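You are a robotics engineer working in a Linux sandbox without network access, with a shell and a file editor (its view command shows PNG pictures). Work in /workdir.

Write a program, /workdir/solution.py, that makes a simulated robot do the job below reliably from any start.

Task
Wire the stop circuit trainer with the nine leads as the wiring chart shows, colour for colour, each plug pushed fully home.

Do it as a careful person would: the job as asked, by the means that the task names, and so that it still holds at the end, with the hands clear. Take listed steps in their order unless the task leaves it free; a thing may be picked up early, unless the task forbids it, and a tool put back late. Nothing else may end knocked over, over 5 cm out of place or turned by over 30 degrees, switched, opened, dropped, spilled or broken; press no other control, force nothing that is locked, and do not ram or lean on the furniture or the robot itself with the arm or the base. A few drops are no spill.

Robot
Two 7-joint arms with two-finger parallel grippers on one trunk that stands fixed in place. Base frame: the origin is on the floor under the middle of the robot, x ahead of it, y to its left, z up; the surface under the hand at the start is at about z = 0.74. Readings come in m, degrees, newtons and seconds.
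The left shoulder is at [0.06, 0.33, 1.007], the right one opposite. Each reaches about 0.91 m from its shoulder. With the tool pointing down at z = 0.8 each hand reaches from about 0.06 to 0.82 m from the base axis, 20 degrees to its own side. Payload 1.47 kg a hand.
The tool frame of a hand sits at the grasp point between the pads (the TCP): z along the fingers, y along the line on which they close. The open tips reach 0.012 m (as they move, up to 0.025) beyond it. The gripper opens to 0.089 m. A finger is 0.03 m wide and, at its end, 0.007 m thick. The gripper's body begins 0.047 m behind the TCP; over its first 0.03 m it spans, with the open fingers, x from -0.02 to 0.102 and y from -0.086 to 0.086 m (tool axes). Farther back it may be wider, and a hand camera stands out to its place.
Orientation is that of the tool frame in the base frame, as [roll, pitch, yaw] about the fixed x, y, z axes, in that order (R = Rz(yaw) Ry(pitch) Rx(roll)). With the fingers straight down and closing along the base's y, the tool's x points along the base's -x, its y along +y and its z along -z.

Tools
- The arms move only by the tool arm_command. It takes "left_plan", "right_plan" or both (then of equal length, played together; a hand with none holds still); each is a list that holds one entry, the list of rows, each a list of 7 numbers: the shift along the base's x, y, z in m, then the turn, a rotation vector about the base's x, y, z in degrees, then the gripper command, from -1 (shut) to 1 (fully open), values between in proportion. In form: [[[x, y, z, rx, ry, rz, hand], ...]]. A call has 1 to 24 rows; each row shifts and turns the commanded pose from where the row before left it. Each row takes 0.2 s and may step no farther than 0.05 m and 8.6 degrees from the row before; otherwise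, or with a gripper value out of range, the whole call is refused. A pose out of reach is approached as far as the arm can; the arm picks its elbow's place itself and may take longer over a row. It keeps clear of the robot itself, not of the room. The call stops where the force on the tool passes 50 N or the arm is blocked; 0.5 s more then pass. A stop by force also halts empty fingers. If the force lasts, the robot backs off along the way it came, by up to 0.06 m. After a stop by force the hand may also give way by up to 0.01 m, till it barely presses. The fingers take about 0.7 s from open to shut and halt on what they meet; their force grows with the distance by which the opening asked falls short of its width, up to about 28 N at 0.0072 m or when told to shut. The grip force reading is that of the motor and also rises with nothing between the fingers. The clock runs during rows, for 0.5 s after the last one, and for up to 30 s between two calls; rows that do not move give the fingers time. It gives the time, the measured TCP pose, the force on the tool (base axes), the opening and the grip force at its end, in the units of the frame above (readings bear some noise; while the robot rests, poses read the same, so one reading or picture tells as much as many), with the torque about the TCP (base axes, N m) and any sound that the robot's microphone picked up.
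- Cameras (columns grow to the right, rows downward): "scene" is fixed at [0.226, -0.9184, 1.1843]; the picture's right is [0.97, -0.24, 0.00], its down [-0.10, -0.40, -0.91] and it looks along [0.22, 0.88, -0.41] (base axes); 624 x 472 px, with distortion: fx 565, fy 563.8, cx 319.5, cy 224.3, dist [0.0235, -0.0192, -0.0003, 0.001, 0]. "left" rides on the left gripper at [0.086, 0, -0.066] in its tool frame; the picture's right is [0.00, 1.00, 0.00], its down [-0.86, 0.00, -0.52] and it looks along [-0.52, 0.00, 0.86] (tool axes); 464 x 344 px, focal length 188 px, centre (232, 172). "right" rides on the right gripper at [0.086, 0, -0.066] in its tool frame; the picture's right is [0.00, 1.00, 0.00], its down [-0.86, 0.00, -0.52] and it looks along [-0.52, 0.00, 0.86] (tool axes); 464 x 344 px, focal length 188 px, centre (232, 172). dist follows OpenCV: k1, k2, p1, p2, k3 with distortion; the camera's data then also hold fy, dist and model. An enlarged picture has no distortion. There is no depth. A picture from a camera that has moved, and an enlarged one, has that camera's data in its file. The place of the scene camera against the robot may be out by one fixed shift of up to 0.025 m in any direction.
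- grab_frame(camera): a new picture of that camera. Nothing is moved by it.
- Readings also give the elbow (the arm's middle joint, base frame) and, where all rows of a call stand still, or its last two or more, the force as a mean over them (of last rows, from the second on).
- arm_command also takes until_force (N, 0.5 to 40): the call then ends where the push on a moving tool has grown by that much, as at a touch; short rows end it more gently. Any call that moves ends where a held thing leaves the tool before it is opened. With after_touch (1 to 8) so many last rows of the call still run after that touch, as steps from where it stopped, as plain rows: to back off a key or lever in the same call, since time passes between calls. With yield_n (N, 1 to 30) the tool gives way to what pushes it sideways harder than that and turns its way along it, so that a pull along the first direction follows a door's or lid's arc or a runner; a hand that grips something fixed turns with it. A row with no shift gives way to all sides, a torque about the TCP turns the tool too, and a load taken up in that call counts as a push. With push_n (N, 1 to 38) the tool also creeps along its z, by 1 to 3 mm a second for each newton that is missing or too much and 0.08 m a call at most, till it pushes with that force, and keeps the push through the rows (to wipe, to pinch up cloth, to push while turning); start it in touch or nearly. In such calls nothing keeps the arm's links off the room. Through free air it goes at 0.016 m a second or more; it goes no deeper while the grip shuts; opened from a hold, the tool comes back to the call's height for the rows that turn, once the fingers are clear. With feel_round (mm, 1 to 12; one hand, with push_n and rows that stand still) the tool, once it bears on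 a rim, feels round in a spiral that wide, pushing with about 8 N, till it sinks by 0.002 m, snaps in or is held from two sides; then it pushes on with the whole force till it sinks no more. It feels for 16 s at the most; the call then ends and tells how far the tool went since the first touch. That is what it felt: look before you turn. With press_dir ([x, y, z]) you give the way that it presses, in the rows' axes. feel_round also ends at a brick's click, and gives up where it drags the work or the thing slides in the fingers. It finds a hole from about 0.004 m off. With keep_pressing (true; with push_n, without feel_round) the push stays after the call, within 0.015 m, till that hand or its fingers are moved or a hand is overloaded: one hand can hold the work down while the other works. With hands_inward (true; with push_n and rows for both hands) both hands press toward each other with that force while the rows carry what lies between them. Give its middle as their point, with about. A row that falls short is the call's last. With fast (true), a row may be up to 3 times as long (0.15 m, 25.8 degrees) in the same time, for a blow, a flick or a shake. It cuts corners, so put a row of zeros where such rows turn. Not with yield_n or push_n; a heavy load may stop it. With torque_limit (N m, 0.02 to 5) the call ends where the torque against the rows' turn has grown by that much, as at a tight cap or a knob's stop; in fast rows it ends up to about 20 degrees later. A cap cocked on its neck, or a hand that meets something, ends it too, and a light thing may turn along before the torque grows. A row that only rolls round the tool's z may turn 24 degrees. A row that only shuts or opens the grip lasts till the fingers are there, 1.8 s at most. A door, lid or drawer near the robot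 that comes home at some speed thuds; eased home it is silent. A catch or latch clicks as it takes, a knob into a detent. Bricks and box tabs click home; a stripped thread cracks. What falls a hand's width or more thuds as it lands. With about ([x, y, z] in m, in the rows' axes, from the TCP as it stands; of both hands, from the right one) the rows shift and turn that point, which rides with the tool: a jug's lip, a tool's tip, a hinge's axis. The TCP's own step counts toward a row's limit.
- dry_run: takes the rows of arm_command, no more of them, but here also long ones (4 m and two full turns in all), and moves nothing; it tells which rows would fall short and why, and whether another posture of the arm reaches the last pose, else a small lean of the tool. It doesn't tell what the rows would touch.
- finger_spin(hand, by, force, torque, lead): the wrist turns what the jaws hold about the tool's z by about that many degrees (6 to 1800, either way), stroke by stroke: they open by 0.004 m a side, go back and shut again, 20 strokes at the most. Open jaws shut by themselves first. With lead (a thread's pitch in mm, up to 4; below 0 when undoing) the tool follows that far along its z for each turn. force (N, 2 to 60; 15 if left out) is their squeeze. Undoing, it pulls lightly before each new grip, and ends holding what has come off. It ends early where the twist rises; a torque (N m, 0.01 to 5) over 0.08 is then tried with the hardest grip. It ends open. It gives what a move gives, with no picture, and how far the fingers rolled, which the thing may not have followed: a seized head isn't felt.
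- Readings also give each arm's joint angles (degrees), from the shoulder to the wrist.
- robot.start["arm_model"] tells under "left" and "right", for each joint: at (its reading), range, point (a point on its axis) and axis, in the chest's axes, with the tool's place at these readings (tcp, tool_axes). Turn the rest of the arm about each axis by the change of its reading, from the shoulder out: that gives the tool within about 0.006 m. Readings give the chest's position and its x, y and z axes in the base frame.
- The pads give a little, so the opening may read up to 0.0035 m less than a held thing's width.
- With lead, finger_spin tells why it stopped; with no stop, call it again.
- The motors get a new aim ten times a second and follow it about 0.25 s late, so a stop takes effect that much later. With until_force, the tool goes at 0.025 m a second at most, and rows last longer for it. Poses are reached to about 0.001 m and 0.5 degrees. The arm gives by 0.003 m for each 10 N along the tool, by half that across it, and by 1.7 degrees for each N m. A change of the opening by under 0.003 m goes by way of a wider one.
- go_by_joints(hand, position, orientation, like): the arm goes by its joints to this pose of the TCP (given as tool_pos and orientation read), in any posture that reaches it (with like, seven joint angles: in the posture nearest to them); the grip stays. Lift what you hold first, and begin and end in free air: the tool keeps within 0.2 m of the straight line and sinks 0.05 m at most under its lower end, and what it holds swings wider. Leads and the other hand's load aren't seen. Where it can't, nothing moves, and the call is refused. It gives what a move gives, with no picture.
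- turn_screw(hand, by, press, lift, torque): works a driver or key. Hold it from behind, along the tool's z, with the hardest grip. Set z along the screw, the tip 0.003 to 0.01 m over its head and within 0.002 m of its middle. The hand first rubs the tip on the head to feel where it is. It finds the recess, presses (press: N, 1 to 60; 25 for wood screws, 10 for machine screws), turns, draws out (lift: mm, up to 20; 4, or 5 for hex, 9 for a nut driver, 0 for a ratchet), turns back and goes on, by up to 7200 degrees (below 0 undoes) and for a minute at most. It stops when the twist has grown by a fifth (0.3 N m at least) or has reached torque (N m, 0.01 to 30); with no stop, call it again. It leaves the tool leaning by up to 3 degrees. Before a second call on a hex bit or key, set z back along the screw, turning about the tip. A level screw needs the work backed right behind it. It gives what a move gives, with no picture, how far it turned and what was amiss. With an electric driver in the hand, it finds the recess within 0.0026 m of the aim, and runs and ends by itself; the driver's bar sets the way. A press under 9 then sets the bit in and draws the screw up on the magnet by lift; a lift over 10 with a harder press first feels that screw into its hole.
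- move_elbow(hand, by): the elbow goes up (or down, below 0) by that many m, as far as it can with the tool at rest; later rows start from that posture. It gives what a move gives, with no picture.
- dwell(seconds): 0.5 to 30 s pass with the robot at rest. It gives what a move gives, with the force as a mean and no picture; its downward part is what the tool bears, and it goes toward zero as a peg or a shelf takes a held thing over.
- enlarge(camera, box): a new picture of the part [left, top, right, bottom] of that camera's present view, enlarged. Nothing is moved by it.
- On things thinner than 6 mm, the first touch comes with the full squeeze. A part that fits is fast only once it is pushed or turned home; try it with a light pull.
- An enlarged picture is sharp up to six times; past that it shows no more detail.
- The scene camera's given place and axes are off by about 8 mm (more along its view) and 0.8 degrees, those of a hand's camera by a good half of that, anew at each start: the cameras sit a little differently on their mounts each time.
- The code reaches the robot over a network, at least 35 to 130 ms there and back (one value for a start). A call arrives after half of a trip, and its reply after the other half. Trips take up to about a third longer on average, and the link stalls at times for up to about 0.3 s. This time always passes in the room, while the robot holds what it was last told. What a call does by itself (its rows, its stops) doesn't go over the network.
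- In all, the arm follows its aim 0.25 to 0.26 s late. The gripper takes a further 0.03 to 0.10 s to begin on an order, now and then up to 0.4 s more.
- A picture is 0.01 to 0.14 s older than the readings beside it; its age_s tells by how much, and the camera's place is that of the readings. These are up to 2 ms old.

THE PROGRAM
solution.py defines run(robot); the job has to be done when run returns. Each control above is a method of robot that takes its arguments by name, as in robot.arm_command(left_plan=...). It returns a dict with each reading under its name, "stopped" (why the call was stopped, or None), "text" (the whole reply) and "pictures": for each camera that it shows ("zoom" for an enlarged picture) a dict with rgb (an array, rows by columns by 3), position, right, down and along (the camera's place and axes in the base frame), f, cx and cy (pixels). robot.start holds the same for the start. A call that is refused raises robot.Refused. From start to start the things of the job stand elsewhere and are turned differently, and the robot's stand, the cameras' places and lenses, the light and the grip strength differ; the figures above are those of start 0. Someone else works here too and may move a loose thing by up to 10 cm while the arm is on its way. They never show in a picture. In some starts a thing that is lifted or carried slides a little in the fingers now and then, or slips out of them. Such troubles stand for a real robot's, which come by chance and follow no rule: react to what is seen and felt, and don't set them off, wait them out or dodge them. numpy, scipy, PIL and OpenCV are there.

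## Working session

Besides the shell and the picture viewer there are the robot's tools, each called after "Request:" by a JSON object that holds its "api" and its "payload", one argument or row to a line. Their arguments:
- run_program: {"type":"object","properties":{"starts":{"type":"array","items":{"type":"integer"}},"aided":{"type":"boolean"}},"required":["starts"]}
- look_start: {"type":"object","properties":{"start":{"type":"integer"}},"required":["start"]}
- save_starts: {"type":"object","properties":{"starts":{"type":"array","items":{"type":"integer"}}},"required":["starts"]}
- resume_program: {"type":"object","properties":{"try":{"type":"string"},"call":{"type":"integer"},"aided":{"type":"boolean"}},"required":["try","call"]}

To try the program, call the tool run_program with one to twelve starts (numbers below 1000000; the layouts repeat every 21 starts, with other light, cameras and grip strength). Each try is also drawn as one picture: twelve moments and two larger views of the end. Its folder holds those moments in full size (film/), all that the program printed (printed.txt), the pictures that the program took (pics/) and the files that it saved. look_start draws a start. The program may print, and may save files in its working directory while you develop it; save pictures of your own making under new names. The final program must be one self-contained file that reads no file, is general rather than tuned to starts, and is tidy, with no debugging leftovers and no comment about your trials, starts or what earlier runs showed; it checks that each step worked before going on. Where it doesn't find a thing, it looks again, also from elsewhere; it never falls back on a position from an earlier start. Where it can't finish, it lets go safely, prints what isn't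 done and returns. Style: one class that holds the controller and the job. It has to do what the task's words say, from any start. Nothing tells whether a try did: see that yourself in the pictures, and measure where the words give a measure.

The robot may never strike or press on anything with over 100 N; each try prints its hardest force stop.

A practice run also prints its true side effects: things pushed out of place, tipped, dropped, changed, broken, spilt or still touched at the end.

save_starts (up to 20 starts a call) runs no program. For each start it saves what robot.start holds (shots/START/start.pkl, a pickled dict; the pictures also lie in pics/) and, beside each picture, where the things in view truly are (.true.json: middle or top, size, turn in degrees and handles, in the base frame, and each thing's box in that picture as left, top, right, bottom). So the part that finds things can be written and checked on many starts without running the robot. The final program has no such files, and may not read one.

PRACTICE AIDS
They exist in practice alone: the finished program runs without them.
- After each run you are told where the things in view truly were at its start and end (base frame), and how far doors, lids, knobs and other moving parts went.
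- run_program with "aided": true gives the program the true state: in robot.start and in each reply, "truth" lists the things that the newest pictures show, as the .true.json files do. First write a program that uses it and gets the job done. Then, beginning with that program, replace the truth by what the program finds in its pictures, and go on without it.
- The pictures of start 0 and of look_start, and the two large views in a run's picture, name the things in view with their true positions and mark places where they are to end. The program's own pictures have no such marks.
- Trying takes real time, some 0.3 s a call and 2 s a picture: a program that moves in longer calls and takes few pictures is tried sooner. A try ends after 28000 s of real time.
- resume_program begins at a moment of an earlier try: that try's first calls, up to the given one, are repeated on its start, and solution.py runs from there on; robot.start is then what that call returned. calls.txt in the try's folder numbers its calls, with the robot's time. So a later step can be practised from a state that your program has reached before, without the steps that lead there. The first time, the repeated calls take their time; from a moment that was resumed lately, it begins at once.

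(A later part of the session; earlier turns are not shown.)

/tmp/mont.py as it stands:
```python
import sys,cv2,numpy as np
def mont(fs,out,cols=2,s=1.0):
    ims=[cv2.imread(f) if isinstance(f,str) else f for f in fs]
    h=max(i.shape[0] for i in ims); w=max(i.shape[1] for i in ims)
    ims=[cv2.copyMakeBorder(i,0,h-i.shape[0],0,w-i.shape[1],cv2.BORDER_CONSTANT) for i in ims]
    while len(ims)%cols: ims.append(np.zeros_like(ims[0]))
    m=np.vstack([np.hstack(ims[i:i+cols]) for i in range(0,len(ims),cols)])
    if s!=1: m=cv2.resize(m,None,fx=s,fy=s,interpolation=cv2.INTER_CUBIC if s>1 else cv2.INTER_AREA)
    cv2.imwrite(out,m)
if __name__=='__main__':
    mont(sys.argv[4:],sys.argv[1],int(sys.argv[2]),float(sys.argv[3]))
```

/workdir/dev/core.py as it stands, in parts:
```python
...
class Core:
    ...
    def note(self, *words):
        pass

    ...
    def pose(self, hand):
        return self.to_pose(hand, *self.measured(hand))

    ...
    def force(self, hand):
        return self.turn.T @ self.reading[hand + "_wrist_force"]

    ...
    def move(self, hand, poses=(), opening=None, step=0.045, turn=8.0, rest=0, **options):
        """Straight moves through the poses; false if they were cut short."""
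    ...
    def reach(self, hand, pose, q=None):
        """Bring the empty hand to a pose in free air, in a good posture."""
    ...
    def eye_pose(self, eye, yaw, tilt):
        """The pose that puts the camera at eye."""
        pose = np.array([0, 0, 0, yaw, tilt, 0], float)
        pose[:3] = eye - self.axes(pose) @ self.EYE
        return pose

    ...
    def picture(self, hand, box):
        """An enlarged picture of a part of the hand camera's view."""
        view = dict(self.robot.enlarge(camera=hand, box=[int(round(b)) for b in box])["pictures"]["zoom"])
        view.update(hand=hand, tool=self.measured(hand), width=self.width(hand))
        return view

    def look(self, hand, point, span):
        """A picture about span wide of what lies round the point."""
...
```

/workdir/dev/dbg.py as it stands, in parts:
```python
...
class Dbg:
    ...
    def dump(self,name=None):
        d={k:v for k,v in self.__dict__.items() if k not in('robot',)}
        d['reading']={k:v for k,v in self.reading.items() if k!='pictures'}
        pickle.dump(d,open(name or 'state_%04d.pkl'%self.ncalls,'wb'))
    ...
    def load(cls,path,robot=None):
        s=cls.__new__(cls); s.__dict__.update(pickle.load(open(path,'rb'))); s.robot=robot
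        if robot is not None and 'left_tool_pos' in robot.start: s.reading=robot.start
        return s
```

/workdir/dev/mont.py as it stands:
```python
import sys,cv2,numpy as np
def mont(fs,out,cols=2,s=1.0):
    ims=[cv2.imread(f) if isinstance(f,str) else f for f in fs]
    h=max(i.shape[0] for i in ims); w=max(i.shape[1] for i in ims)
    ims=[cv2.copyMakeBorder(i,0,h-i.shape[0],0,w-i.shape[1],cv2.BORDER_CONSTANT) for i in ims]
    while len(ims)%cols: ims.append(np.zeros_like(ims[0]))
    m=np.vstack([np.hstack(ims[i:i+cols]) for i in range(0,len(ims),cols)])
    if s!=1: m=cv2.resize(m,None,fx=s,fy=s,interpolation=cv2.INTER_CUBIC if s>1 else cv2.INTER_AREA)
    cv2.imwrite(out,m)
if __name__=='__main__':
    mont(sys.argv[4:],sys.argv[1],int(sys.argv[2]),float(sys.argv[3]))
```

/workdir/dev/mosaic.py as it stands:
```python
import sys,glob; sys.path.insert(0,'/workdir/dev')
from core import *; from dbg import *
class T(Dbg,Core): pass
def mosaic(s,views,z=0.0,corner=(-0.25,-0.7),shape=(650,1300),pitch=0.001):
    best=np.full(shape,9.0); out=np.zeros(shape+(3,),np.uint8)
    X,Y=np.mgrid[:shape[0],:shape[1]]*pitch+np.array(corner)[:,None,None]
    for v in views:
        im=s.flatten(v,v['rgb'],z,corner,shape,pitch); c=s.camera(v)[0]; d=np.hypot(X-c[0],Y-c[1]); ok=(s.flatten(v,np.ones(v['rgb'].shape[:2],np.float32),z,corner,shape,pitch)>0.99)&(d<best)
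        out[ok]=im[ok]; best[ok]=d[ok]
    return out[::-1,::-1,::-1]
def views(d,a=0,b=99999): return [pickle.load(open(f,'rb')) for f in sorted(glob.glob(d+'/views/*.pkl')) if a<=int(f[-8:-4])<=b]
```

```bash
cd /workdir
python3 - <<'EOF'
import sys,re; sys.path.insert(0,'/workdir/dev')
from mosaic import *
for st in (1,2,3,4,5,6,7,8,9,11,14,15):
    d=f'runs/008_start{st}'; L=open(d+'/log.txt').read(); s=T.load(d+'/setup.pkl')
    t0=float(re.search(r'T0 (\S+)',L)[1]); t1=float(re.search(r'T1 (\S+)',L)[1]); c=re.findall(r'calibrated (\[.*?\]) (\S+)',L)[-1]
    print(st,round(t0%10000),round(t1-t0),s.frame,c[0],c[1][:5],(s.bias['left']*1e3).round(1),(s.bias['right']*1e3).round(1),re.findall(r'no view (.*)',L),re.findall(r'unreachable (.*)',L),re.findall(r'\[\'.*',L))
EOF
```

```text
1 8602 122 [0.5798 0.1054 0.7398 0.0057] [14, 14, 11, 14, 12, 14, 14, 14, 18, 13, 14, 14] 0.153 [-0.5  0.1 -0.5] [-0.1  0.   0.6] [] [] []
2 8648 106 [ 0.43   -0.0442  0.7399  0.0007] [14, 16, 10, 13, 16, 14, 14, 13, 14, 13, 14, 14] 0.064 [0.  0.4 0.3] [-0.   0.4  0.1] [] [] []
3 8570 126 [ 0.4802 -0.0444  0.7399  0.0052] [14, 16, 11, 14, 17, 14, 17, 14, 17, 14, 14, 14] 0.116 [0.1 0.2 0.2] [ 0.4  0.4 -0.1] [] [] []
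4 8641 111 [ 0.3797  0.1049  0.7402 -0.0003] [14, 17, 10, 13, 16, 14, 14, 14, 18, 13, 12, 14] 0.071 [-0.4 -0.2  0.3] [-0.4  0.2 -0.1] [] [] []
5 8645 103 [ 0.3802 -0.095   0.7397 -0.0034] [12, 16, 11, 13, 15, 14, 15, 13, 14, 13, 14, 14] 0.073 [-0.2  0.3  0.6] [-0.3  0.1 -0.2] [] ['left [0.   0.22 0.33]'] []
6 8600 118 [ 0.3799  0.0048  0.7399 -0.0028] [14, 16, 11, 13, 16, 14, 14, 13, 17, 13, 14, 14] 0.073 [-0.1 -0.1  0.3] [-0.3 -0.2  0.1] [] [] []
7 8569 129 [ 0.5295  0.1047  0.74   -0.0011] [14, 14, 11, 14, 13, 14, 15, 14, 18, 12, 14, 14] 0.095 [-0.1 -0.3  0.3] [-0.4 -0.3  0.3] [] [] []
8 8598 121 [ 0.4804 -0.0444  0.7401  0.0015] [13, 15, 10, 13, 15, 14, 17, 13, 16, 14, 14, 14] 0.073 [0.4 0.2 0.2] [0.2 0.1 0.1] [] [] []
9 8599 119 [ 0.4803  0.0058  0.7401 -0.0008] [14, 16, 11, 14, 17, 14, 15, 13, 18, 14, 14, 14] 0.084 [0.2 0.4 0.4] [0.3 0.6 0.2] [] [] []
11 8569 124 [0.4301 0.0545 0.74   0.0002] [14, 16, 10, 13, 15, 13, 14, 13, 16, 13, 14, 14] 0.085 [ 0.2 -0.3  0.1] [ 0.3 -0.4  0.3] [] [] []
14 8649 110 [0.48   0.1046 0.74   0.0011] [14, 14, 11, 14, 14, 14, 15, 14, 18, 13, 14, 14] 0.110 [ 0.1 -0.6  0.3] [-0.1 -0.5  0. ] [] [] []
15 8569 121 [ 0.48    0.0051  0.7402 -0.001 ] [14, 17, 11, 14, 17, 14, 14, 13, 17, 13, 14, 14] 0.084 [-0.4  0.  -0.7] [-0.3  0.3  0.5] [] [] []
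```

```bash
cd /workdir; ls; ls dev; wc -l dev/*.py; cat solution.py
```

```text
dev
pics
runs
shots
solution.py
start0
__pycache__
core.py
dbg.py
ex.py
geo.py
kin.py
mont.py
mosaic.py
  447 dev/core.py
   31 dev/dbg.py
   31 dev/ex.py
    9 dev/geo.py
   27 dev/kin.py
   11 dev/mont.py
   11 dev/mosaic.py
  567 total
import sys; sys.path.insert(0,'/workdir/dev')
from core import *; from dbg import *
class T(Dbg,Core): pass
def run(robot):
    s=T(robot); s.note('T0',time.time())
    ok=s.set_up(); s.note('setup',ok); s.dump('setup.pkl')
    for hand,ys in (('right',(-0.5,-0.38,-0.26,-0.14)),('left',(-0.02,0.1,0.22,0.34))):
        s.park(s.other(hand))
        for k,y in enumerate(ys):
            for x in ((0.0,0.19) if k%2==0 else (0.19,0.0)):
                eye=np.array([x,y,0.33])
                if s.reach(hand,s.eye_pose(eye,0,13 if x<0.1 else 11)): s.picture(hand,(80,0,384,225))
                else: s.note('unreachable',hand,eye)
    s.dump('end.pkl'); s.note('T1',time.time())
```

```bash
cd /workdir; cat dev/core.py; cat dev/dbg.py; cat dev/mosaic.py; cat dev/mont.py
```

```text
import cv2
import numpy as np
from scipy import ndimage, optimize
from scipy.spatial.transform import Rotation

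cv2.setNumThreads(1)


class Core:
    HANDS = ("left", "right")
    SOCKETS = {
        "A": (0, 90), "C": (-40, 90), "B": (-80, 90), "D": (-120, 90),
        "E": (0, 0), "F": (-40, 0), "G": (-80, 0), "H": (-120, 0),
        "V+": (0, -85), "V-": (-40, -85), "IN": (-80, -85), "OUT": (-120, -85),
        "J": (0, -170), "M": (-40, -170), "P": (-120, -170),
        "K": (0, -225), "N": (-40, -225), "R": (-120, -225)}
    FACE = 0.0347
    RING = 0.00825
    WALL = 0.55
    EYE = np.array([0.0862, 0.0, -0.0658])
    EYE_TILT = 31.15
    SPAN = 0.089

    def __init__(self, robot):
        self.robot = robot
        self.reading = robot.start
        self.model = robot.start["arm_model"]
        self.chest = np.array(robot.start["chest position"]), np.array(robot.start["chest axes"]).T
        self.sockets = {n: np.array([x / 1000, y / 1000, self.FACE]) for n, (x, y) in self.SOCKETS.items()}
        self.mount = {h: np.zeros(9) for h in self.HANDS}
        self.bias = {h: np.zeros(3) for h in self.HANDS}
        self.opening = {h: self.SPAN for h in self.HANDS}
        self.aim = {h: self.measured(h) for h in self.HANDS}
        self.wall = np.inf
        self.set_frame([0.0, 0.0, 0.74, 0.0])

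    def note(self, *words):
        pass

    # ------------------------------------------------------------ frames and poses

    @staticmethod
    def unit(v):
        v = np.asarray(v, float)
        return v / (np.linalg.norm(v, axis=-1, keepdims=True) + 1e-12)

    @staticmethod
    def heading(yaw):
        return np.stack([np.cos(np.radians(yaw)), np.sin(np.radians(yaw)), np.zeros_like(yaw, float)], -1)

    @staticmethod
    def bearing(v):
        v = np.asarray(v)
        return np.degrees(np.arctan2(v[..., 1], v[..., 0]))

    @staticmethod
    def wrap(angle):
        return (angle + 180) % 360 - 180

    @staticmethod
    def axes(pose):
        """Tool axes of a pose (x, y, z, yaw of the camera's side, its lift, roll)."""
        angles = np.asarray(pose, float)[..., 3:] * [1, -1, 1] + [0, 0, 180]
        return Rotation.from_euler("ZYX", angles, degrees=True).as_matrix()

    def set_frame(self, frame):
        """Work in the bench's frame: on the table under socket E, x toward the chart."""
        self.frame = np.array(frame, float)
        self.origin, self.turn = self.frame[:3], Rotation.from_euler("z", frame[3]).as_matrix()
        place, turn = self.turn.T @ (self.chest[0] - self.origin), self.turn.T @ self.chest[1]
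        self.arms = {}
        for hand, m in self.model.items():
            axis = self.unit(m["axis"]) @ turn.T
            skew = np.array([np.cross(np.eye(3), a) for a in axis])
            self.arms[hand] = dict(
                at=np.radians(m["at"]), range=np.radians(m["range"]), point=np.array(m["point"]) @ turn.T + place,
                axis=axis, skew=skew, skew2=skew @ skew, tcp=turn @ m["tcp"] + place,
                tool=turn @ np.array(m["tool_axes"]).T)

    def measured(self, hand):
        turn = Rotation.from_euler("xyz", self.reading[hand + "_orientation"], degrees=True)
        return np.array(self.reading[hand + "_tool_pos"], float), turn.as_matrix()

    def to_pose(self, hand, place, turn):
        yaw, tilt, roll = Rotation.from_matrix(self.turn.T @ turn).as_euler("ZYX", degrees=True)
        return np.r_[self.turn.T @ (place + self.bias[hand] - self.origin), yaw, -tilt, self.wrap(roll - 180)]

    def pose(self, hand):
        return self.to_pose(hand, *self.measured(hand))

    def aimed(self, hand):
        return self.to_pose(hand, *self.aim[hand])

    def joints(self, hand):
        return np.radians(self.reading[hand + "_joint angles"])

    def width(self, hand):
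        return self.reading[hand + "_grip_width"]

    def force(self, hand):
        return self.turn.T @ self.reading[hand + "_wrist_force"]

    def other(self, hand):
        return self.HANDS[1 - self.HANDS.index(hand)]

    # ------------------------------------------------------------ kinematics

    def forward(self, hand, q):
        arm, n = self.arms[hand], len(q)
        turn, shift = np.broadcast_to(np.eye(3), (n, 3, 3)), np.zeros((n, 3))
        points, axes = np.empty((n, 7, 3)), np.empty((n, 7, 3))
        d = (q - arm["at"])[..., None, None]
        steps = np.eye(3) + np.sin(d) * arm["skew"] + (1 - np.cos(d)) * arm["skew2"]
        for j in range(7):
            points[:, j], axes[:, j] = turn @ arm["point"][j] + shift, turn @ arm["axis"][j]
            turn = turn @ steps[:, j]
            shift = points[:, j] - turn @ arm["point"][j]
        return turn @ arm["tcp"] + shift, turn @ arm["tool"], points, axes

    def inverse(self, hand, place, turn, q, rounds, weight=np.ones(7)):
        """Least-motion steps toward the poses, as the arm's own controller takes them."""
        low, high = self.arms[hand]["range"].T
        for k in range(rounds + 1):
            p, r, points, axes = self.forward(hand, q)
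            miss = np.hstack([place - p, np.cross(r, turn, axis=1).sum(2) / 2])
            if k == rounds:
                return q, np.linalg.norm(miss, axis=1) + (3 - (r * turn).sum((1, 2)) > 0.5)
            jac = np.concatenate([np.cross(axes, p[:, None] - points), axes], 2) * weight[:, None]
            step = weight * (jac @ np.linalg.solve(jac.swapaxes(1, 2) @ jac + 1e-4 * np.eye(6), miss[..., None]))[..., 0]
            q = np.clip(q + step / np.maximum(1, np.abs(step).max(1, keepdims=True) / 0.4), low, high)

    def balls(self, hand, q):
        """The arm and the gripper's body as balls: centres (n, m, 3) and radii."""
        tcp, tool, p, a = self.forward(hand, q)
        side = a[:, 3] * 0.06 * np.sign(np.cross(p[:, 3] - p[:, 1], p[:, 5] - p[:, 3]) * a[:, 3]).sum(1, keepdims=True).clip(-1, 1)
        mix = lambda i, j, t: p[:, i] * (1 - t) + p[:, j] * t
        parts = [(mix(1, 3, 0.5), 0.065), (p[:, 3], 0.06), (p[:, 3] + side, 0.06), (p[:, 3] - side, 0.05),
                 (mix(3, 5, 0.33), 0.085), (mix(3, 5, 0.66), 0.07), (p[:, 5], 0.085), (p[:, 6], 0.055)]
        parts += [(tcp + tool @ c, r) for c, r in (
            ((0, 0, -0.12), 0.05), ((0, 0.03, -0.07), 0.03), ((0, -0.03, -0.07), 0.03), ((0.088, 0, -0.075), 0.026))]
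        return np.stack([c for c, _ in parts], 1), np.array([r for _, r in parts])

    def room_gap(self, points):
        """Distance of points from the table, the wall and the chart."""
        x, y, z = np.moveaxis(points, -1, 0)
        return np.minimum(np.minimum(z, self.wall - y), self.chart_gap(points))

    def chart_gap(self, points):
        if not np.isfinite(self.wall):
            return np.full(points.shape[:-1], np.inf)
        return (0.30 - points[..., 0]) * 0.9 + points[..., 2] * 0.42

    def strain(self, hand, q, beside=True):
        """How awkward postures are; 1 and more is not to be used."""
        low, high = self.arms[hand]["range"].T
        centres, radii = self.balls(hand, q)
        gap = (self.room_gap(centres) - radii).min(1)
        if beside:
            theirs, sizes = self.balls(self.other(hand), self.joints(self.other(hand))[None])
            apart = np.linalg.norm(centres[:, :, None] - theirs[0], axis=3) - radii[:, None] - sizes
            gap = np.minimum(gap, apart.min((1, 2)) - 0.02)
        slack = np.degrees(np.minimum(q - low, high - q))
        worst = np.stack([(0.035 - gap) / 0.03, (45 - slack[:, [0, 1, 2, 4, 6]].min(1)) / 30,
                          (20 - slack[:, 3]) / 12, (22 - np.degrees(q[:, 5])) / 14, (55 - np.degrees(q[:, 3])) / 20])
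        return worst.max(0).clip(0)

    def postures(self, hand, poses, beside=True):
        """The least awkward posture for each pose, and its strain."""
        poses, arm = np.atleast_2d(poses), self.arms[hand]
        swings = np.radians([0, -25, 25, -55, 55])
        many = np.repeat(poses, len(swings), 0)
        swing = np.tile(swings, len(poses))
        away = self.bearing(many[:, :3] - arm["point"][0])
        q = np.zeros((len(many), 7)) + np.radians([0, 5, 0, 120, 0, 55, 0])
        q[:, 0] = np.radians(away + np.degrees(self.frame[3])) * arm["axis"][0, 2]
        _, tool, _, axes = self.forward(hand, q)
        q[:, 6] = np.radians(self.wrap(many[:, 3] - self.bearing(tool[:, :, 0])) * np.sign(axes[:, 6, 2])).clip(-2.8, 2.8)
        q[:, 0], q[:, 2] = q[:, 0] - swing, swing
        q, miss = self.inverse(hand, many[:, :3], self.axes(many), q, 14, np.array([1.0, 1, 0, 1, 1, 1, 1]))
        strain = self.strain(hand, q, beside) + 9 * (miss > 0.002)
        best = (strain + 0.15 * np.abs(swing)).reshape(len(poses), -1).argmin(1) + len(swings) * np.arange(len(poses))
        return q[best], strain[best]

    def follow(self, hand, q, paths, beside=True):
        """Play paths (n, k, 6) from postures q; gives the last postures and the worst strain."""
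        worst = np.zeros(len(paths))
        for a, b in zip(paths.swapaxes(0, 1)[:-1], paths.swapaxes(0, 1)[1:]):
            n = int(np.ceil(max(np.abs(b - a)[:, :3].max() / 0.06, np.abs(b - a)[:, 3:].max() / 15, 1)))
            for k in range(1, n + 1):
                pose = a + (b - a) * k / n
                q, miss = self.inverse(hand, pose[:, :3], self.axes(pose), q, 3)
                worst = np.maximum(worst, self.strain(hand, q, beside) + 9 * (miss > 0.004))
        return q, worst

    def route(self, hand, poses):
        """The poses with the whole turns of yaw that the arm follows best from here, and the strain."""
        here, poses = self.aimed(hand), np.array(poses, float).reshape(-1, 6)
        poses[:, 3] += here[3] + self.wrap(poses[0, 3] - here[3]) - poses[0, 3]
        round_ = poses - np.array([0, 0, 0, 360, 0, 0]) * np.sign(poses[0, 3] - here[3])
        options = [poses] + [round_] * bool(abs(poses[0, 3] - here[3]) > 50)
        paths = np.array([np.vstack([here, p]) for p in options])
        q = self.joints(hand)[None]
        strain = self.follow(hand, np.repeat(q, len(paths), 0), paths)[1]
        best = int(np.argmin(strain + 0.3 * np.arange(len(paths))))
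        return options[best], strain[best]

    # ------------------------------------------------------------ motion

    def command(self, hand, rows, **options):
        self.reading = self.robot.arm_command(**{hand + "_plan": [rows]}, **options)
        place, turn = self.aim[hand]
        for row in rows:
            place, turn = place + row[:3], Rotation.from_rotvec(row[3:6], degrees=True).as_matrix() @ turn
        cut = bool(self.reading["stopped"]) or "out of reach" in self.reading["text"]
        self.aim[hand] = self.measured(hand) if cut else (place, turn)
        return not cut

    def move(self, hand, poses=(), opening=None, step=0.045, turn=8.0, rest=0, **options):
        """Straight moves through the poses; false if they were cut short."""
        if opening is not None:
            self.opening[hand] = opening
        grip = float(np.clip(2 * self.opening[hand] / self.SPAN - 1, -1, 1))
        last, rows = self.aimed(hand), []
        poses = np.array(poses, float).reshape(-1, 6)
        if len(poses):
            last[3] += 360 * np.round((poses[0, 3] - last[3]) / 360) * (not options.pop("unwound", False))
        for pose in poses:
            n = int(np.ceil(max(np.linalg.norm((pose - last)[:3]) / step, np.linalg.norm((pose - last)[3:]) / turn, 1)))
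            turns = Rotation.from_matrix(self.turn @ self.axes(np.linspace(last, pose, n + 1)))
            for spin in (turns[1:] * turns[:-1].inv()).as_rotvec(degrees=True):
                scale = min(1.0, 8.55 / (np.linalg.norm(spin) + 1e-9))
                rows.append([*(self.turn @ (pose - last)[:3] / n).tolist(), *(spin * scale).tolist(), grip])
            last = pose
        rows += [[0.0] * 6 + [grip]] * (rest or not rows)
        return all(self.command(hand, rows[k:k + 24], **options) for k in range(0, len(rows), 24))

    def travel(self, hand, poses, **options):
        """A move that is checked against the arm's limits and the room first."""
        poses, strain = self.route(hand, poses)
        return strain < 1 and self.move(hand, poses, unwound=True, **options)

    def jump(self, hand, pose, q=None):
        """Go by the joints to a fresh posture, through free air."""
        if q is None:
            (q,), (strain,) = self.postures(hand, pose)
            if strain >= 1:
                return False
        place = self.turn @ pose[:3] + self.origin - self.bias[hand]
        turn = Rotation.from_matrix(self.turn @ self.axes(pose))
        try:
            self.reading = self.robot.go_by_joints(
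                hand=hand, position=place.tolist(), orientation=turn.as_euler("xyz", degrees=True).tolist(),
                like=np.degrees(q).tolist())
        except self.robot.Refused as refusal:
            self.note("jump refused", refusal)
            return False
        stopped = self.reading["stopped"]
        self.aim[hand] = self.measured(hand) if stopped else (place, turn.as_matrix())
        return not stopped

    def reach(self, hand, pose, q=None):
        """Bring the empty hand to a pose in free air, in a good posture."""
        pose = np.array(pose, float)
        if q is None:
            (q,), (strain,) = self.postures(hand, pose)
            if strain >= 1:
                return False
        poses, strain = self.route(hand, pose)
        now = self.joints(hand)
        end = self.follow(hand, now[None], np.vstack([self.aimed(hand), poses])[None])[0][0]
        if strain < 0.8 and np.abs(end - q).max() < 0.6:
            return self.move(hand, poses, unwound=True)
        between = np.linspace(now, q, 12)
        centres, radii = self.balls(hand, between)
        lowest = self.forward(hand, between)[0][:, 2].min()
        if (self.room_gap(centres) - radii)[1:].min() > 0.005 and lowest > min(0.11, pose[2], self.pose(hand)[2]) - 0.01:
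            if self.jump(hand, pose, q):
                return True
        return strain < 1 and self.move(hand, poses, unwound=True)

    # ------------------------------------------------------------ cameras

    def eye_pose(self, eye, yaw, tilt):
        """The pose that puts the camera at eye."""
        pose = np.array([0, 0, 0, yaw, tilt, 0], float)
        pose[:3] = eye - self.axes(pose) @ self.EYE
        return pose

    def camera(self, view):
        """Place and axes (rows: right, down, along) of a view's camera, as calibrated."""
        axes, mount = np.array([view["right"], view["down"], view["along"]]), self.mount[view["hand"]]
        place = view["position"] + mount[:3] @ axes + mount[6:]
        return self.turn.T @ (place - self.origin), Rotation.from_rotvec(mount[3:6]).as_matrix() @ axes @ self.turn

    def matrix(self, view):
        place, axes = self.camera(view)
        lens = np.array([[view["f"], 0, view["cx"] - 0.5], [0, view["f"], view["cy"] - 0.5], [0, 0, 1]])
        return lens @ np.c_[axes, -axes @ place]

    def project(self, view, points):
        m = self.matrix(view)
        p = np.asarray(points) @ m[:, :3].T + m[:, 3]
        return p[..., :2] / np.maximum(p[..., 2:], 1e-3)

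    def picture(self, hand, box):
        """An enlarged picture of a part of the hand camera's view."""
        view = dict(self.robot.enlarge(camera=hand, box=[int(round(b)) for b in box])["pictures"]["zoom"])
        view.update(hand=hand, tool=self.measured(hand), width=self.width(hand))
        return view

    def look(self, hand, point, span):
        """A picture about span wide of what lies round the point."""
        lens, pose = self.lens[hand], self.pose(hand)
        tilt = np.radians(self.EYE_TILT)
        axes = np.array([[0, 1, 0], [-np.cos(tilt), 0, -np.sin(tilt)], [-np.sin(tilt), 0, np.cos(tilt)]])
        seen = axes @ ((point - pose[:3]) @ self.axes(pose) - self.EYE) - self.mount[hand][:3]
        size = 2 * np.array([lens["cx"], lens["cy"]])
        half = size / 2 * np.clip(lens["f"] * span / seen[2] / size[0], 1 / 6, 1)
        middle = np.clip(size / 2 + lens["f"] * seen[:2] / seen[2], half, size - half)
        return self.picture(hand, np.r_[middle - half, middle + half])

    def flatten(self, view, image, z, corner, shape, pitch):
        """What the view shows of a level plane; rows run along x and columns along y."""
        plane = np.array([[0, pitch, corner[0]], [pitch, 0, corner[1]], [0, 0, z], [0, 0, 1]])
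        return cv2.warpPerspective(image, self.matrix(view) @ plane, (shape[1], shape[0]),
                                   flags=cv2.INTER_LINEAR | cv2.WARP_INVERSE_MAP)

    @staticmethod
    def sample(image, pixels):
        flat = pixels.reshape(-1, 2)
        values = ndimage.map_coordinates(image, [flat[:, 1], flat[:, 0]], output=np.float32, order=1, cval=np.nan)
        return values.reshape(pixels.shape[:-1])

    # ------------------------------------------------------------ the trainer

    def find_trainer(self, views):
        """Match the pattern of sockets to the dark rings in the views, and set the frame by it."""
        pitch, corner, shape = 0.002, np.array([0.1, -0.7]), (330, 700)
        offsets = np.array(list(self.sockets.values()))[:, :2]
        radius = np.hypot(*np.mgrid[-8:9, -8:9]) * pitch
        inner, outer = (np.exp(-((radius - r) / 0.0015) ** 2) for r in (0.005, 0.0115))
        rings = np.zeros(shape, np.float32)
        for view in views:
            grey = self.flatten(view, view["rgb"][..., 1].astype(np.float32), self.FACE, corner, shape, pitch)
            dark, light = (cv2.filter2D(grey, -1, k / k.sum()) for k in (inner, outer))
            dullest = cv2.erode(cv2.blur(grey, (2, 2)), (np.abs(radius - 0.012) < 0.001).astype(np.uint8))
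            rings = np.maximum(rings, np.clip((light - dark) / (light + 20), 0, 0.4) * (dullest > 0.3 * light))
        rings = cv2.GaussianBlur(cv2.dilate(rings, np.ones((3, 3))), (0, 0), 1)
        padded, best = np.pad(rings, 150), (0,)
        for yaw in np.radians(np.arange(-40, 40.1, 1.25)):
            cells = np.round(offsets @ [[np.cos(yaw), np.sin(yaw)], [-np.sin(yaw), np.cos(yaw)]] / pitch).astype(int) + 150
            score = sum(padded[i:i + shape[0], j:j + shape[1]] for i, j in cells) / len(cells)
            if score.max() > best[0]:
                best = score.max(), corner + pitch * np.array(np.unravel_index(score.argmax(), shape)), yaw
        self.note("trainer", best)
        if best[0] < 0.2:
            return False
        self.set_frame([*best[1], self.origin[2], best[2]])
        return True

    def ring(self, view, centre, search):
        """The pixel at the middle of the socket's ring that lies near centre, or None."""
        grey = view["rgb"][..., 1]
        spokes = self.heading(np.arange(0, 360, 11.25))
        if search:
            grid = np.mgrid[-search:search:21j, -search:search:21j, 0:1].reshape(3, -1).T + centre
            dark, light = (self.sample(grey, self.project(view, grid[:, None] + r * spokes[::2]))
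                           for r in (self.RING - 0.002, self.RING + 0.0015))
            centre = grid[np.argmax(np.nan_to_num(np.sort(light - dark, 1)[:, :12].mean(1)))]
        radii = self.RING + np.linspace(-0.0024, 0.0018, 29)
        for _ in range(2):
            profile = self.sample(grey, self.project(view, centre + spokes[:, None] * radii[:, None]))
            if np.isnan(profile).any():
                return None
            dark, light = np.median(profile[:, 0]), np.median(profile[:, -1])
            clean = (profile[:, -1] > 0.8 * light) & (profile[:, 0] < dark + 0.25 * (light - dark))
            if clean.sum() < 24 or dark > 0.6 * light:
                return None
            edge = radii[-1] - np.trapezoid(((profile - dark) / (light - dark)).clip(0, 1), radii)
            fit = np.linalg.lstsq(np.c_[spokes[:, :2], np.ones(len(spokes))][clean], edge[clean], rcond=None)[0]
            centre = centre + [fit[0], fit[1], 0]
        return self.project(view, centre)

    def calibrate(self, views, search):
        """Fit the cameras' mounts and the bench's frame to the sockets that the views show."""
        places = np.array(list(self.sockets.values()))
        found = [[(p, self.ring(v, p, search)) for p in places] for v in views]
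        found = [(v, np.array([p for p, u in f if u is not None]), np.array([u for _, u in f if u is not None]))
                 for v, f in zip(views, found) if sum(u is not None for _, u in f) >= 3]
        frame = self.frame.copy()

        def misses(x):
            self.mount = dict(zip(self.HANDS, x[:18].reshape(2, 9)))
            self.origin, self.turn = frame[:3] + x[18:21], Rotation.from_euler("z", frame[3] + x[21]).as_matrix()
            seen = [(self.project(v, p) - u).ravel() * np.linalg.norm(p[0] - self.camera(v)[0]) / v["f"] for v, p, u in found]
            return np.concatenate(seen + [x[:18] * np.tile([0.03] * 3 + [0.015] * 3 + [0.1] * 3, 2)]) * 1000

        fit = optimize.least_squares(misses, np.r_[self.mount["left"], self.mount["right"], np.zeros(4)],
                                     loss="soft_l1", f_scale=0.2, x_scale=0.01)
        error = np.median(np.abs(misses(fit.x)[:-18])) if found else np.inf
        self.set_frame(frame + fit.x[18:])
        for hand in self.HANDS:
            shifts = [v["position"] - v["tool"][1] @ self.EYE - v["tool"][0] for v in views if v["hand"] == hand]
            self.bias[hand] = self.mount[hand][6:] + np.mean(shifts or [np.zeros(3)], 0)
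        self.note("calibrated", [len(p) for _, p, _ in found], error, self.frame, self.mount, self.bias)
        return error < 0.4, [v for v, _, _ in found]

    def park(self, hand):
        """Hold the hand high on its own side, out of the other's way."""
        shoulder = self.arms[hand]["point"][0]
        outward = 1 if hand == "left" else -1
        for swing in (35, 15, 0, -15, -30, -45):
            yaw = outward * swing - np.degrees(self.frame[3])
            pose = np.r_[shoulder[:2] + 0.36 * self.heading(yaw)[:2], 0.42, yaw, 0, 0]
            (q,), (strain,) = self.postures(hand, pose, False)
            if strain < 0.5:
                break
        if np.linalg.norm(self.pose(hand)[:3] - pose[:3]) > 0.02:
            self.reach(hand, pose, q)

    def set_up(self):
        """Find the trainer, then calibrate both hand cameras on its sockets."""
        self.lens = {h: self.robot.start["pictures"][h] for h in self.HANDS}
        views = [dict(self.lens[h], hand=h) for h in self.HANDS]
        for y in (None, self.pose("right")[1], -0.4, -0.15):
            if y is not None and self.reach("right", self.eye_pose([0.36, y, 0.42], 0, 22)):
                views.append(self.picture("right", (0, 0, 464, 344)))
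            if self.find_trainer(views):
                break
        else:
            return False
        self.wall, views = self.WALL, []
        middle = np.array([-0.06, -0.07, self.FACE])
        for hand in self.HANDS:
            self.park(self.other(hand))
            towards = self.bearing(middle - self.arms[hand]["point"][0])
            for yaw, tilt, far in ((0, 15, 0.32), (-110, -18, 0.27), (-55, 25, 0.22), (0, -15, 0.2), (55, 5, 0.2), (110, -18, 0.27)):
                pose = np.array([0, 0, 0, towards + yaw, tilt, 0])
                sight = self.axes(pose) @ [-0.3, 0, 0.954]
                pose = self.eye_pose(middle - far * sight, pose[3], tilt)
                if pose[2] > 0.09 and self.reach(hand, pose):
                    views.append(self.look(hand, middle, 0.36))
                else:
                    self.note("no view", hand, yaw)
            self.calibrate(views, 0.012)
        good, views = self.calibrate(views, 0.003)
        return good
import pickle, time, numpy as np, os
np.set_printoptions(precision=4,suppress=True,linewidth=220)
class Dbg:
    """mixin: log to log.txt, keep views"""
    def note(self,*w):
        with open('log.txt','a') as f: print('[%4d %6.1f %5.0f]'%(getattr(self,'ncalls',0),self.reading.get('time_s',0),time.process_time()),*w,file=f)
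    def extra(self):
        return [l[:200] for l in self.reading['text'].split('\n') if not l.startswith(('left_','right_','chest','time','stops so')) and 'allow a turn' not in l]
    def command(self,hand,rows,**o):
        ok=super().command(hand,rows,**o); self.ncalls=getattr(self,'ncalls',0)+1
        e=self.extra()
        if e or getattr(self,'verbose',0): self.note('  cmd',hand,len(rows),o or '',self.pose(hand).round(4),'w',self.width(hand),'F',self.force(hand).round(1),np.degrees(self.joints(hand)).round(0) if getattr(self,'verbose',0)>1 else '',e or '')
        return ok
    def jump(self,hand,pose,q=None):
        ok=super().jump(hand,pose,q); self.ncalls=getattr(self,'ncalls',0)+1
        e=self.extra()
        if e or getattr(self,'verbose',0): self.note('  jump',hand,ok,self.pose(hand).round(3),np.degrees(self.joints(hand)).round(0),e or '')
        return ok
    def picture(self,hand,box):
        v=super().picture(hand,box); self.ncalls=getattr(self,'ncalls',0)+1; v['call']=self.ncalls
        os.makedirs('views',exist_ok=True); pickle.dump({k:x for k,x in v.items() if k!='rgb'}|{'rgb':v['rgb']},open('views/%04d.pkl'%self.ncalls,'wb'))
        return v
    def dump(self,name=None):
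        d={k:v for k,v in self.__dict__.items() if k not in('robot',)}
        d['reading']={k:v for k,v in self.reading.items() if k!='pictures'}
        pickle.dump(d,open(name or 'state_%04d.pkl'%self.ncalls,'wb'))
    @classmethod
    def load(cls,path,robot=None):
        s=cls.__new__(cls); s.__dict__.update(pickle.load(open(path,'rb'))); s.robot=robot
        if robot is not None and 'left_tool_pos' in robot.start: s.reading=robot.start
        return s
import sys,glob; sys.path.insert(0,'/workdir/dev')
from core import *; from dbg import *
class T(Dbg,Core): pass
def mosaic(s,views,z=0.0,corner=(-0.25,-0.7),shape=(650,1300),pitch=0.001):
    best=np.full(shape,9.0); out=np.zeros(shape+(3,),np.uint8)
    X,Y=np.mgrid[:shape[0],:shape[1]]*pitch+np.array(corner)[:,None,None]
    for v in views:
        im=s.flatten(v,v['rgb'],z,corner,shape,pitch); c=s.camera(v)[0]; d=np.hypot(X-c[0],Y-c[1]); ok=(s.flatten(v,np.ones(v['rgb'].shape[:2],np.float32),z,corner,shape,pitch)>0.99)&(d<best)
        out[ok]=im[ok]; best[ok]=d[ok]
    return out[::-1,::-1,::-1]
def views(d,a=0,b=99999): return [pickle.load(open(f,'rb')) for f in sorted(glob.glob(d+'/views/*.pkl')) if a<=int(f[-8:-4])<=b]
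import sys,cv2,numpy as np
def mont(fs,out,cols=2,s=1.0):
    ims=[cv2.imread(f) if isinstance(f,str) else f for f in fs]
    h=max(i.shape[0] for i in ims); w=max(i.shape[1] for i in ims)
    ims=[cv2.copyMakeBorder(i,0,h-i.shape[0],0,w-i.shape[1],cv2.BORDER_CONSTANT) for i in ims]
    while len(ims)%cols: ims.append(np.zeros_like(ims[0]))
    m=np.vstack([np.hstack(ims[i:i+cols]) for i in range(0,len(ims),cols)])
    if s!=1: m=cv2.resize(m,None,fx=s,fy=s,interpolation=cv2.INTER_CUBIC if s>1 else cv2.INTER_AREA)
    cv2.imwrite(out,m)
if __name__=='__main__':
    mont(sys.argv[4:],sys.argv[1],int(sys.argv[2]),float(sys.argv[3]))
```

View /workdir/start0/pics/000_scene.png

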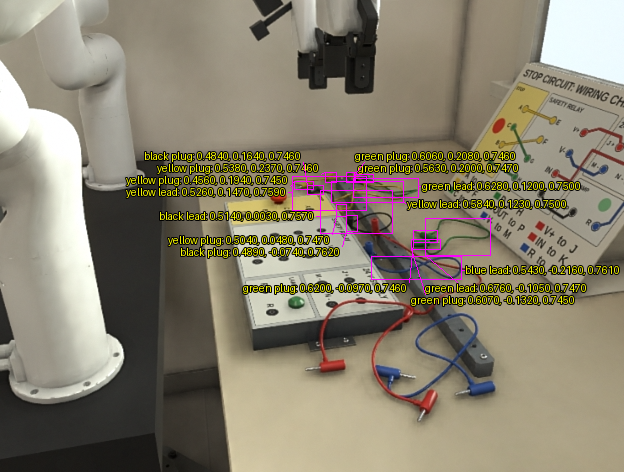

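```bash
cd /workdir; ls runs pics; cat > /tmp/m.py <<'E'
import sys; sys.path.insert(0,'/workdir/dev')
from mosaic import *
for d in ['runs/008_start1','runs/008_start4']:
    s=T.load(d+'/end.pkl'); n=T.load(d+'/setup.pkl').ncalls
    m=mosaic(s,views(d,n+1),0.004,(-0.2,-0.62),(560,1100))
    cv2.imwrite('pics/m_%s.png'%d[-1],m)
E
python /tmp/m.py; python dev/mont.py pics/m.png 1 1 pics/m_1.png pics/m_4.png
```

```text
pics:

runs:
002_start1
004_start0
005_start0
006_start0
006_start21
006_start42
007_start0
007_start10
007_start13
008_start1
008_start11
008_start14
008_start15
008_start2
008_start3
008_start4
008_start5
008_start6
008_start7
008_start8
008_start9
```

View /workdir/pics/m.png

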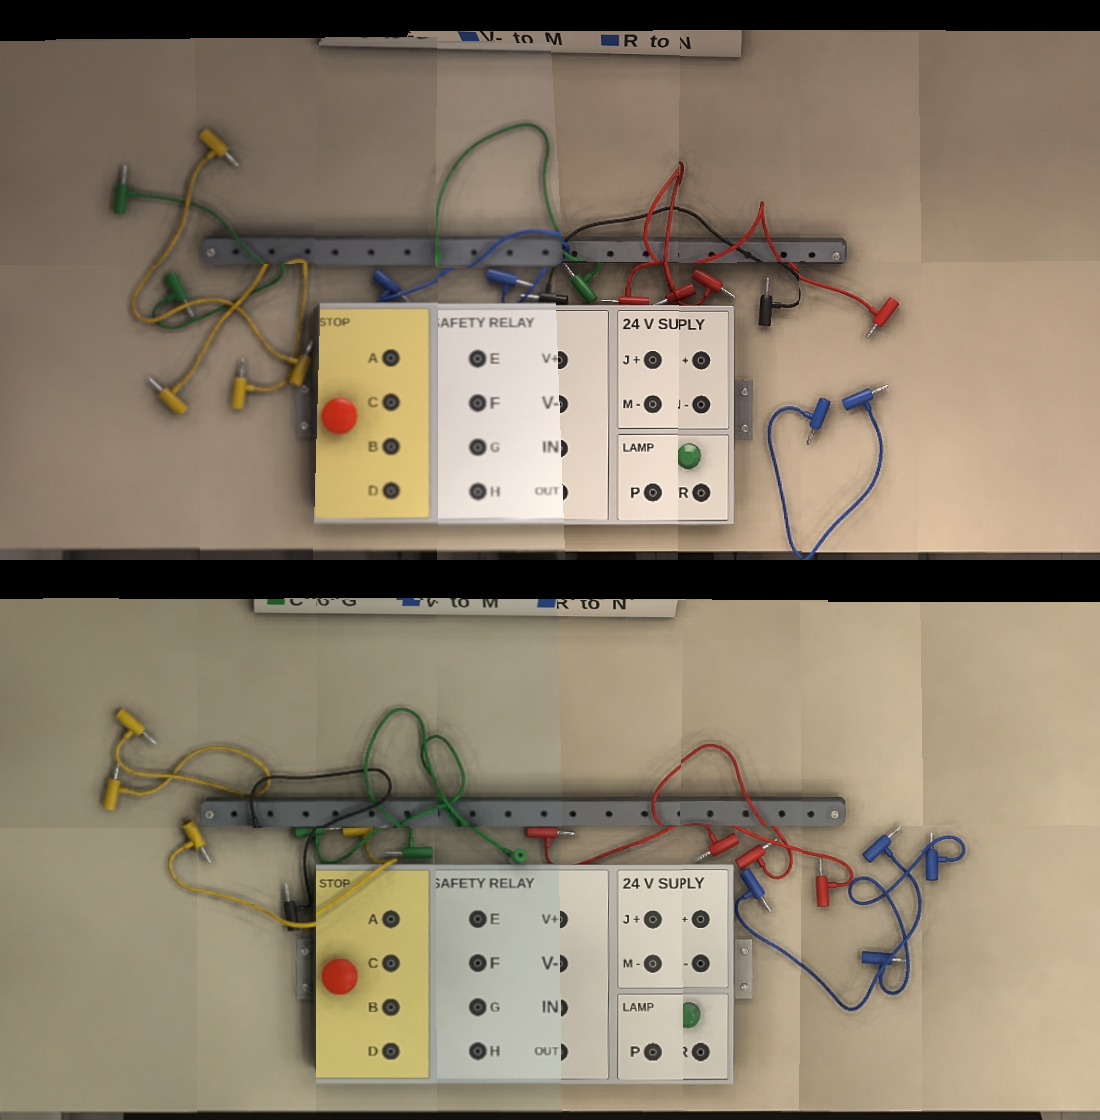

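```bash
cd /workdir; python - <<'E'
import sys; sys.path.insert(0,'dev')
from mosaic import *
s=T.load('runs/008_start1/setup.pkl'); print(s.ncalls, s.frame, s.reading['time_s'], s.pose('left'), s.pose('right'))
E
head -50 runs/008_start1/calls.txt | cut -c1-150 | tail -22; ls runs/008_start1
```

```text
27 [0.5798 0.1054 0.7398 0.0057] 45.7 [-0.2229  0.4334  0.4201 34.8762  0.1     0.    ] [ -0.1062  -0.0415   0.2198 148.1762 -17.7     -0.1   ]
29 53.3 s enlarge
30 55.7 s arm_command
31 55.7 s enlarge
32 57.7 s arm_command
33 57.7 s enlarge
34 60.1 s arm_command
35 60.1 s enlarge
36 62.1 s arm_command
37 62.2 s enlarge
38 64.5 s arm_command
39 64.6 s enlarge
40 66.5 s arm_command
41 66.6 s enlarge
42 69.0 s arm_command
43 69.0 s enlarge
44 71.5 s go_by_joints
45 74.3 s go_by_joints
46 74.3 s enlarge
47 76.0 s arm_command
48 76.0 s enlarge
49 77.2 s arm_command
50 77.3 s enlarge
calls.txt
end.pkl
film
film.png
log.txt
pics
printed.txt
setup.pkl
solution.py
views
```

```bash
cd /workdir; cat > solution.py <<'E'
import sys; sys.path.insert(0,'/workdir/dev')
from core import *; from dbg import *
class T(Dbg,Core): pass
def run(robot):
    s=T.load('/workdir/runs/008_start1/setup.pkl',robot); s.verbose=1
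    h='right'
    P=np.array([0.03,-0.47,0.15,0,0,0.])
    s.note(s.reach(h,P))
    for w in (0.089,0.04,0.025,0.012,0.0):
        P[2]=0.035; s.move(h,P,opening=w,rest=3)
        P[2]=0.005; s.move(h,P,until_force=3,step=0.002)
        s.note('TOUCH',w,s.pose(h),s.force(h))
        P[2]=0.035; s.move(h,P)
    # look at the fingers from the left hand
    s.reach(h,np.array([-0.05,-0.1,0.2,-90,0,0.]))
    s.move(h,opening=0.012,rest=4)
    ok=s.reach('left',s.eye_pose(np.array([-0.05,0.08,0.27]),90,-30)); s.note(ok)
    for yaw in (-90,0):
      for w in (0.012,0.03):
        s.move(h,np.array([-0.05,-0.1,0.2,yaw,0,0.]),opening=w,rest=3)
        v=s.look('left',np.array([-0.05,-0.1,0.23]),0.2); v['other']=s.pose(h); pickle.dump(v,open('f_%d_%d.pkl'%(yaw,w*1000),'wb'))
        s.picture(h,(116,130,348,302))
    s.dump('end.pkl')
E
```

```text
(no output)
```

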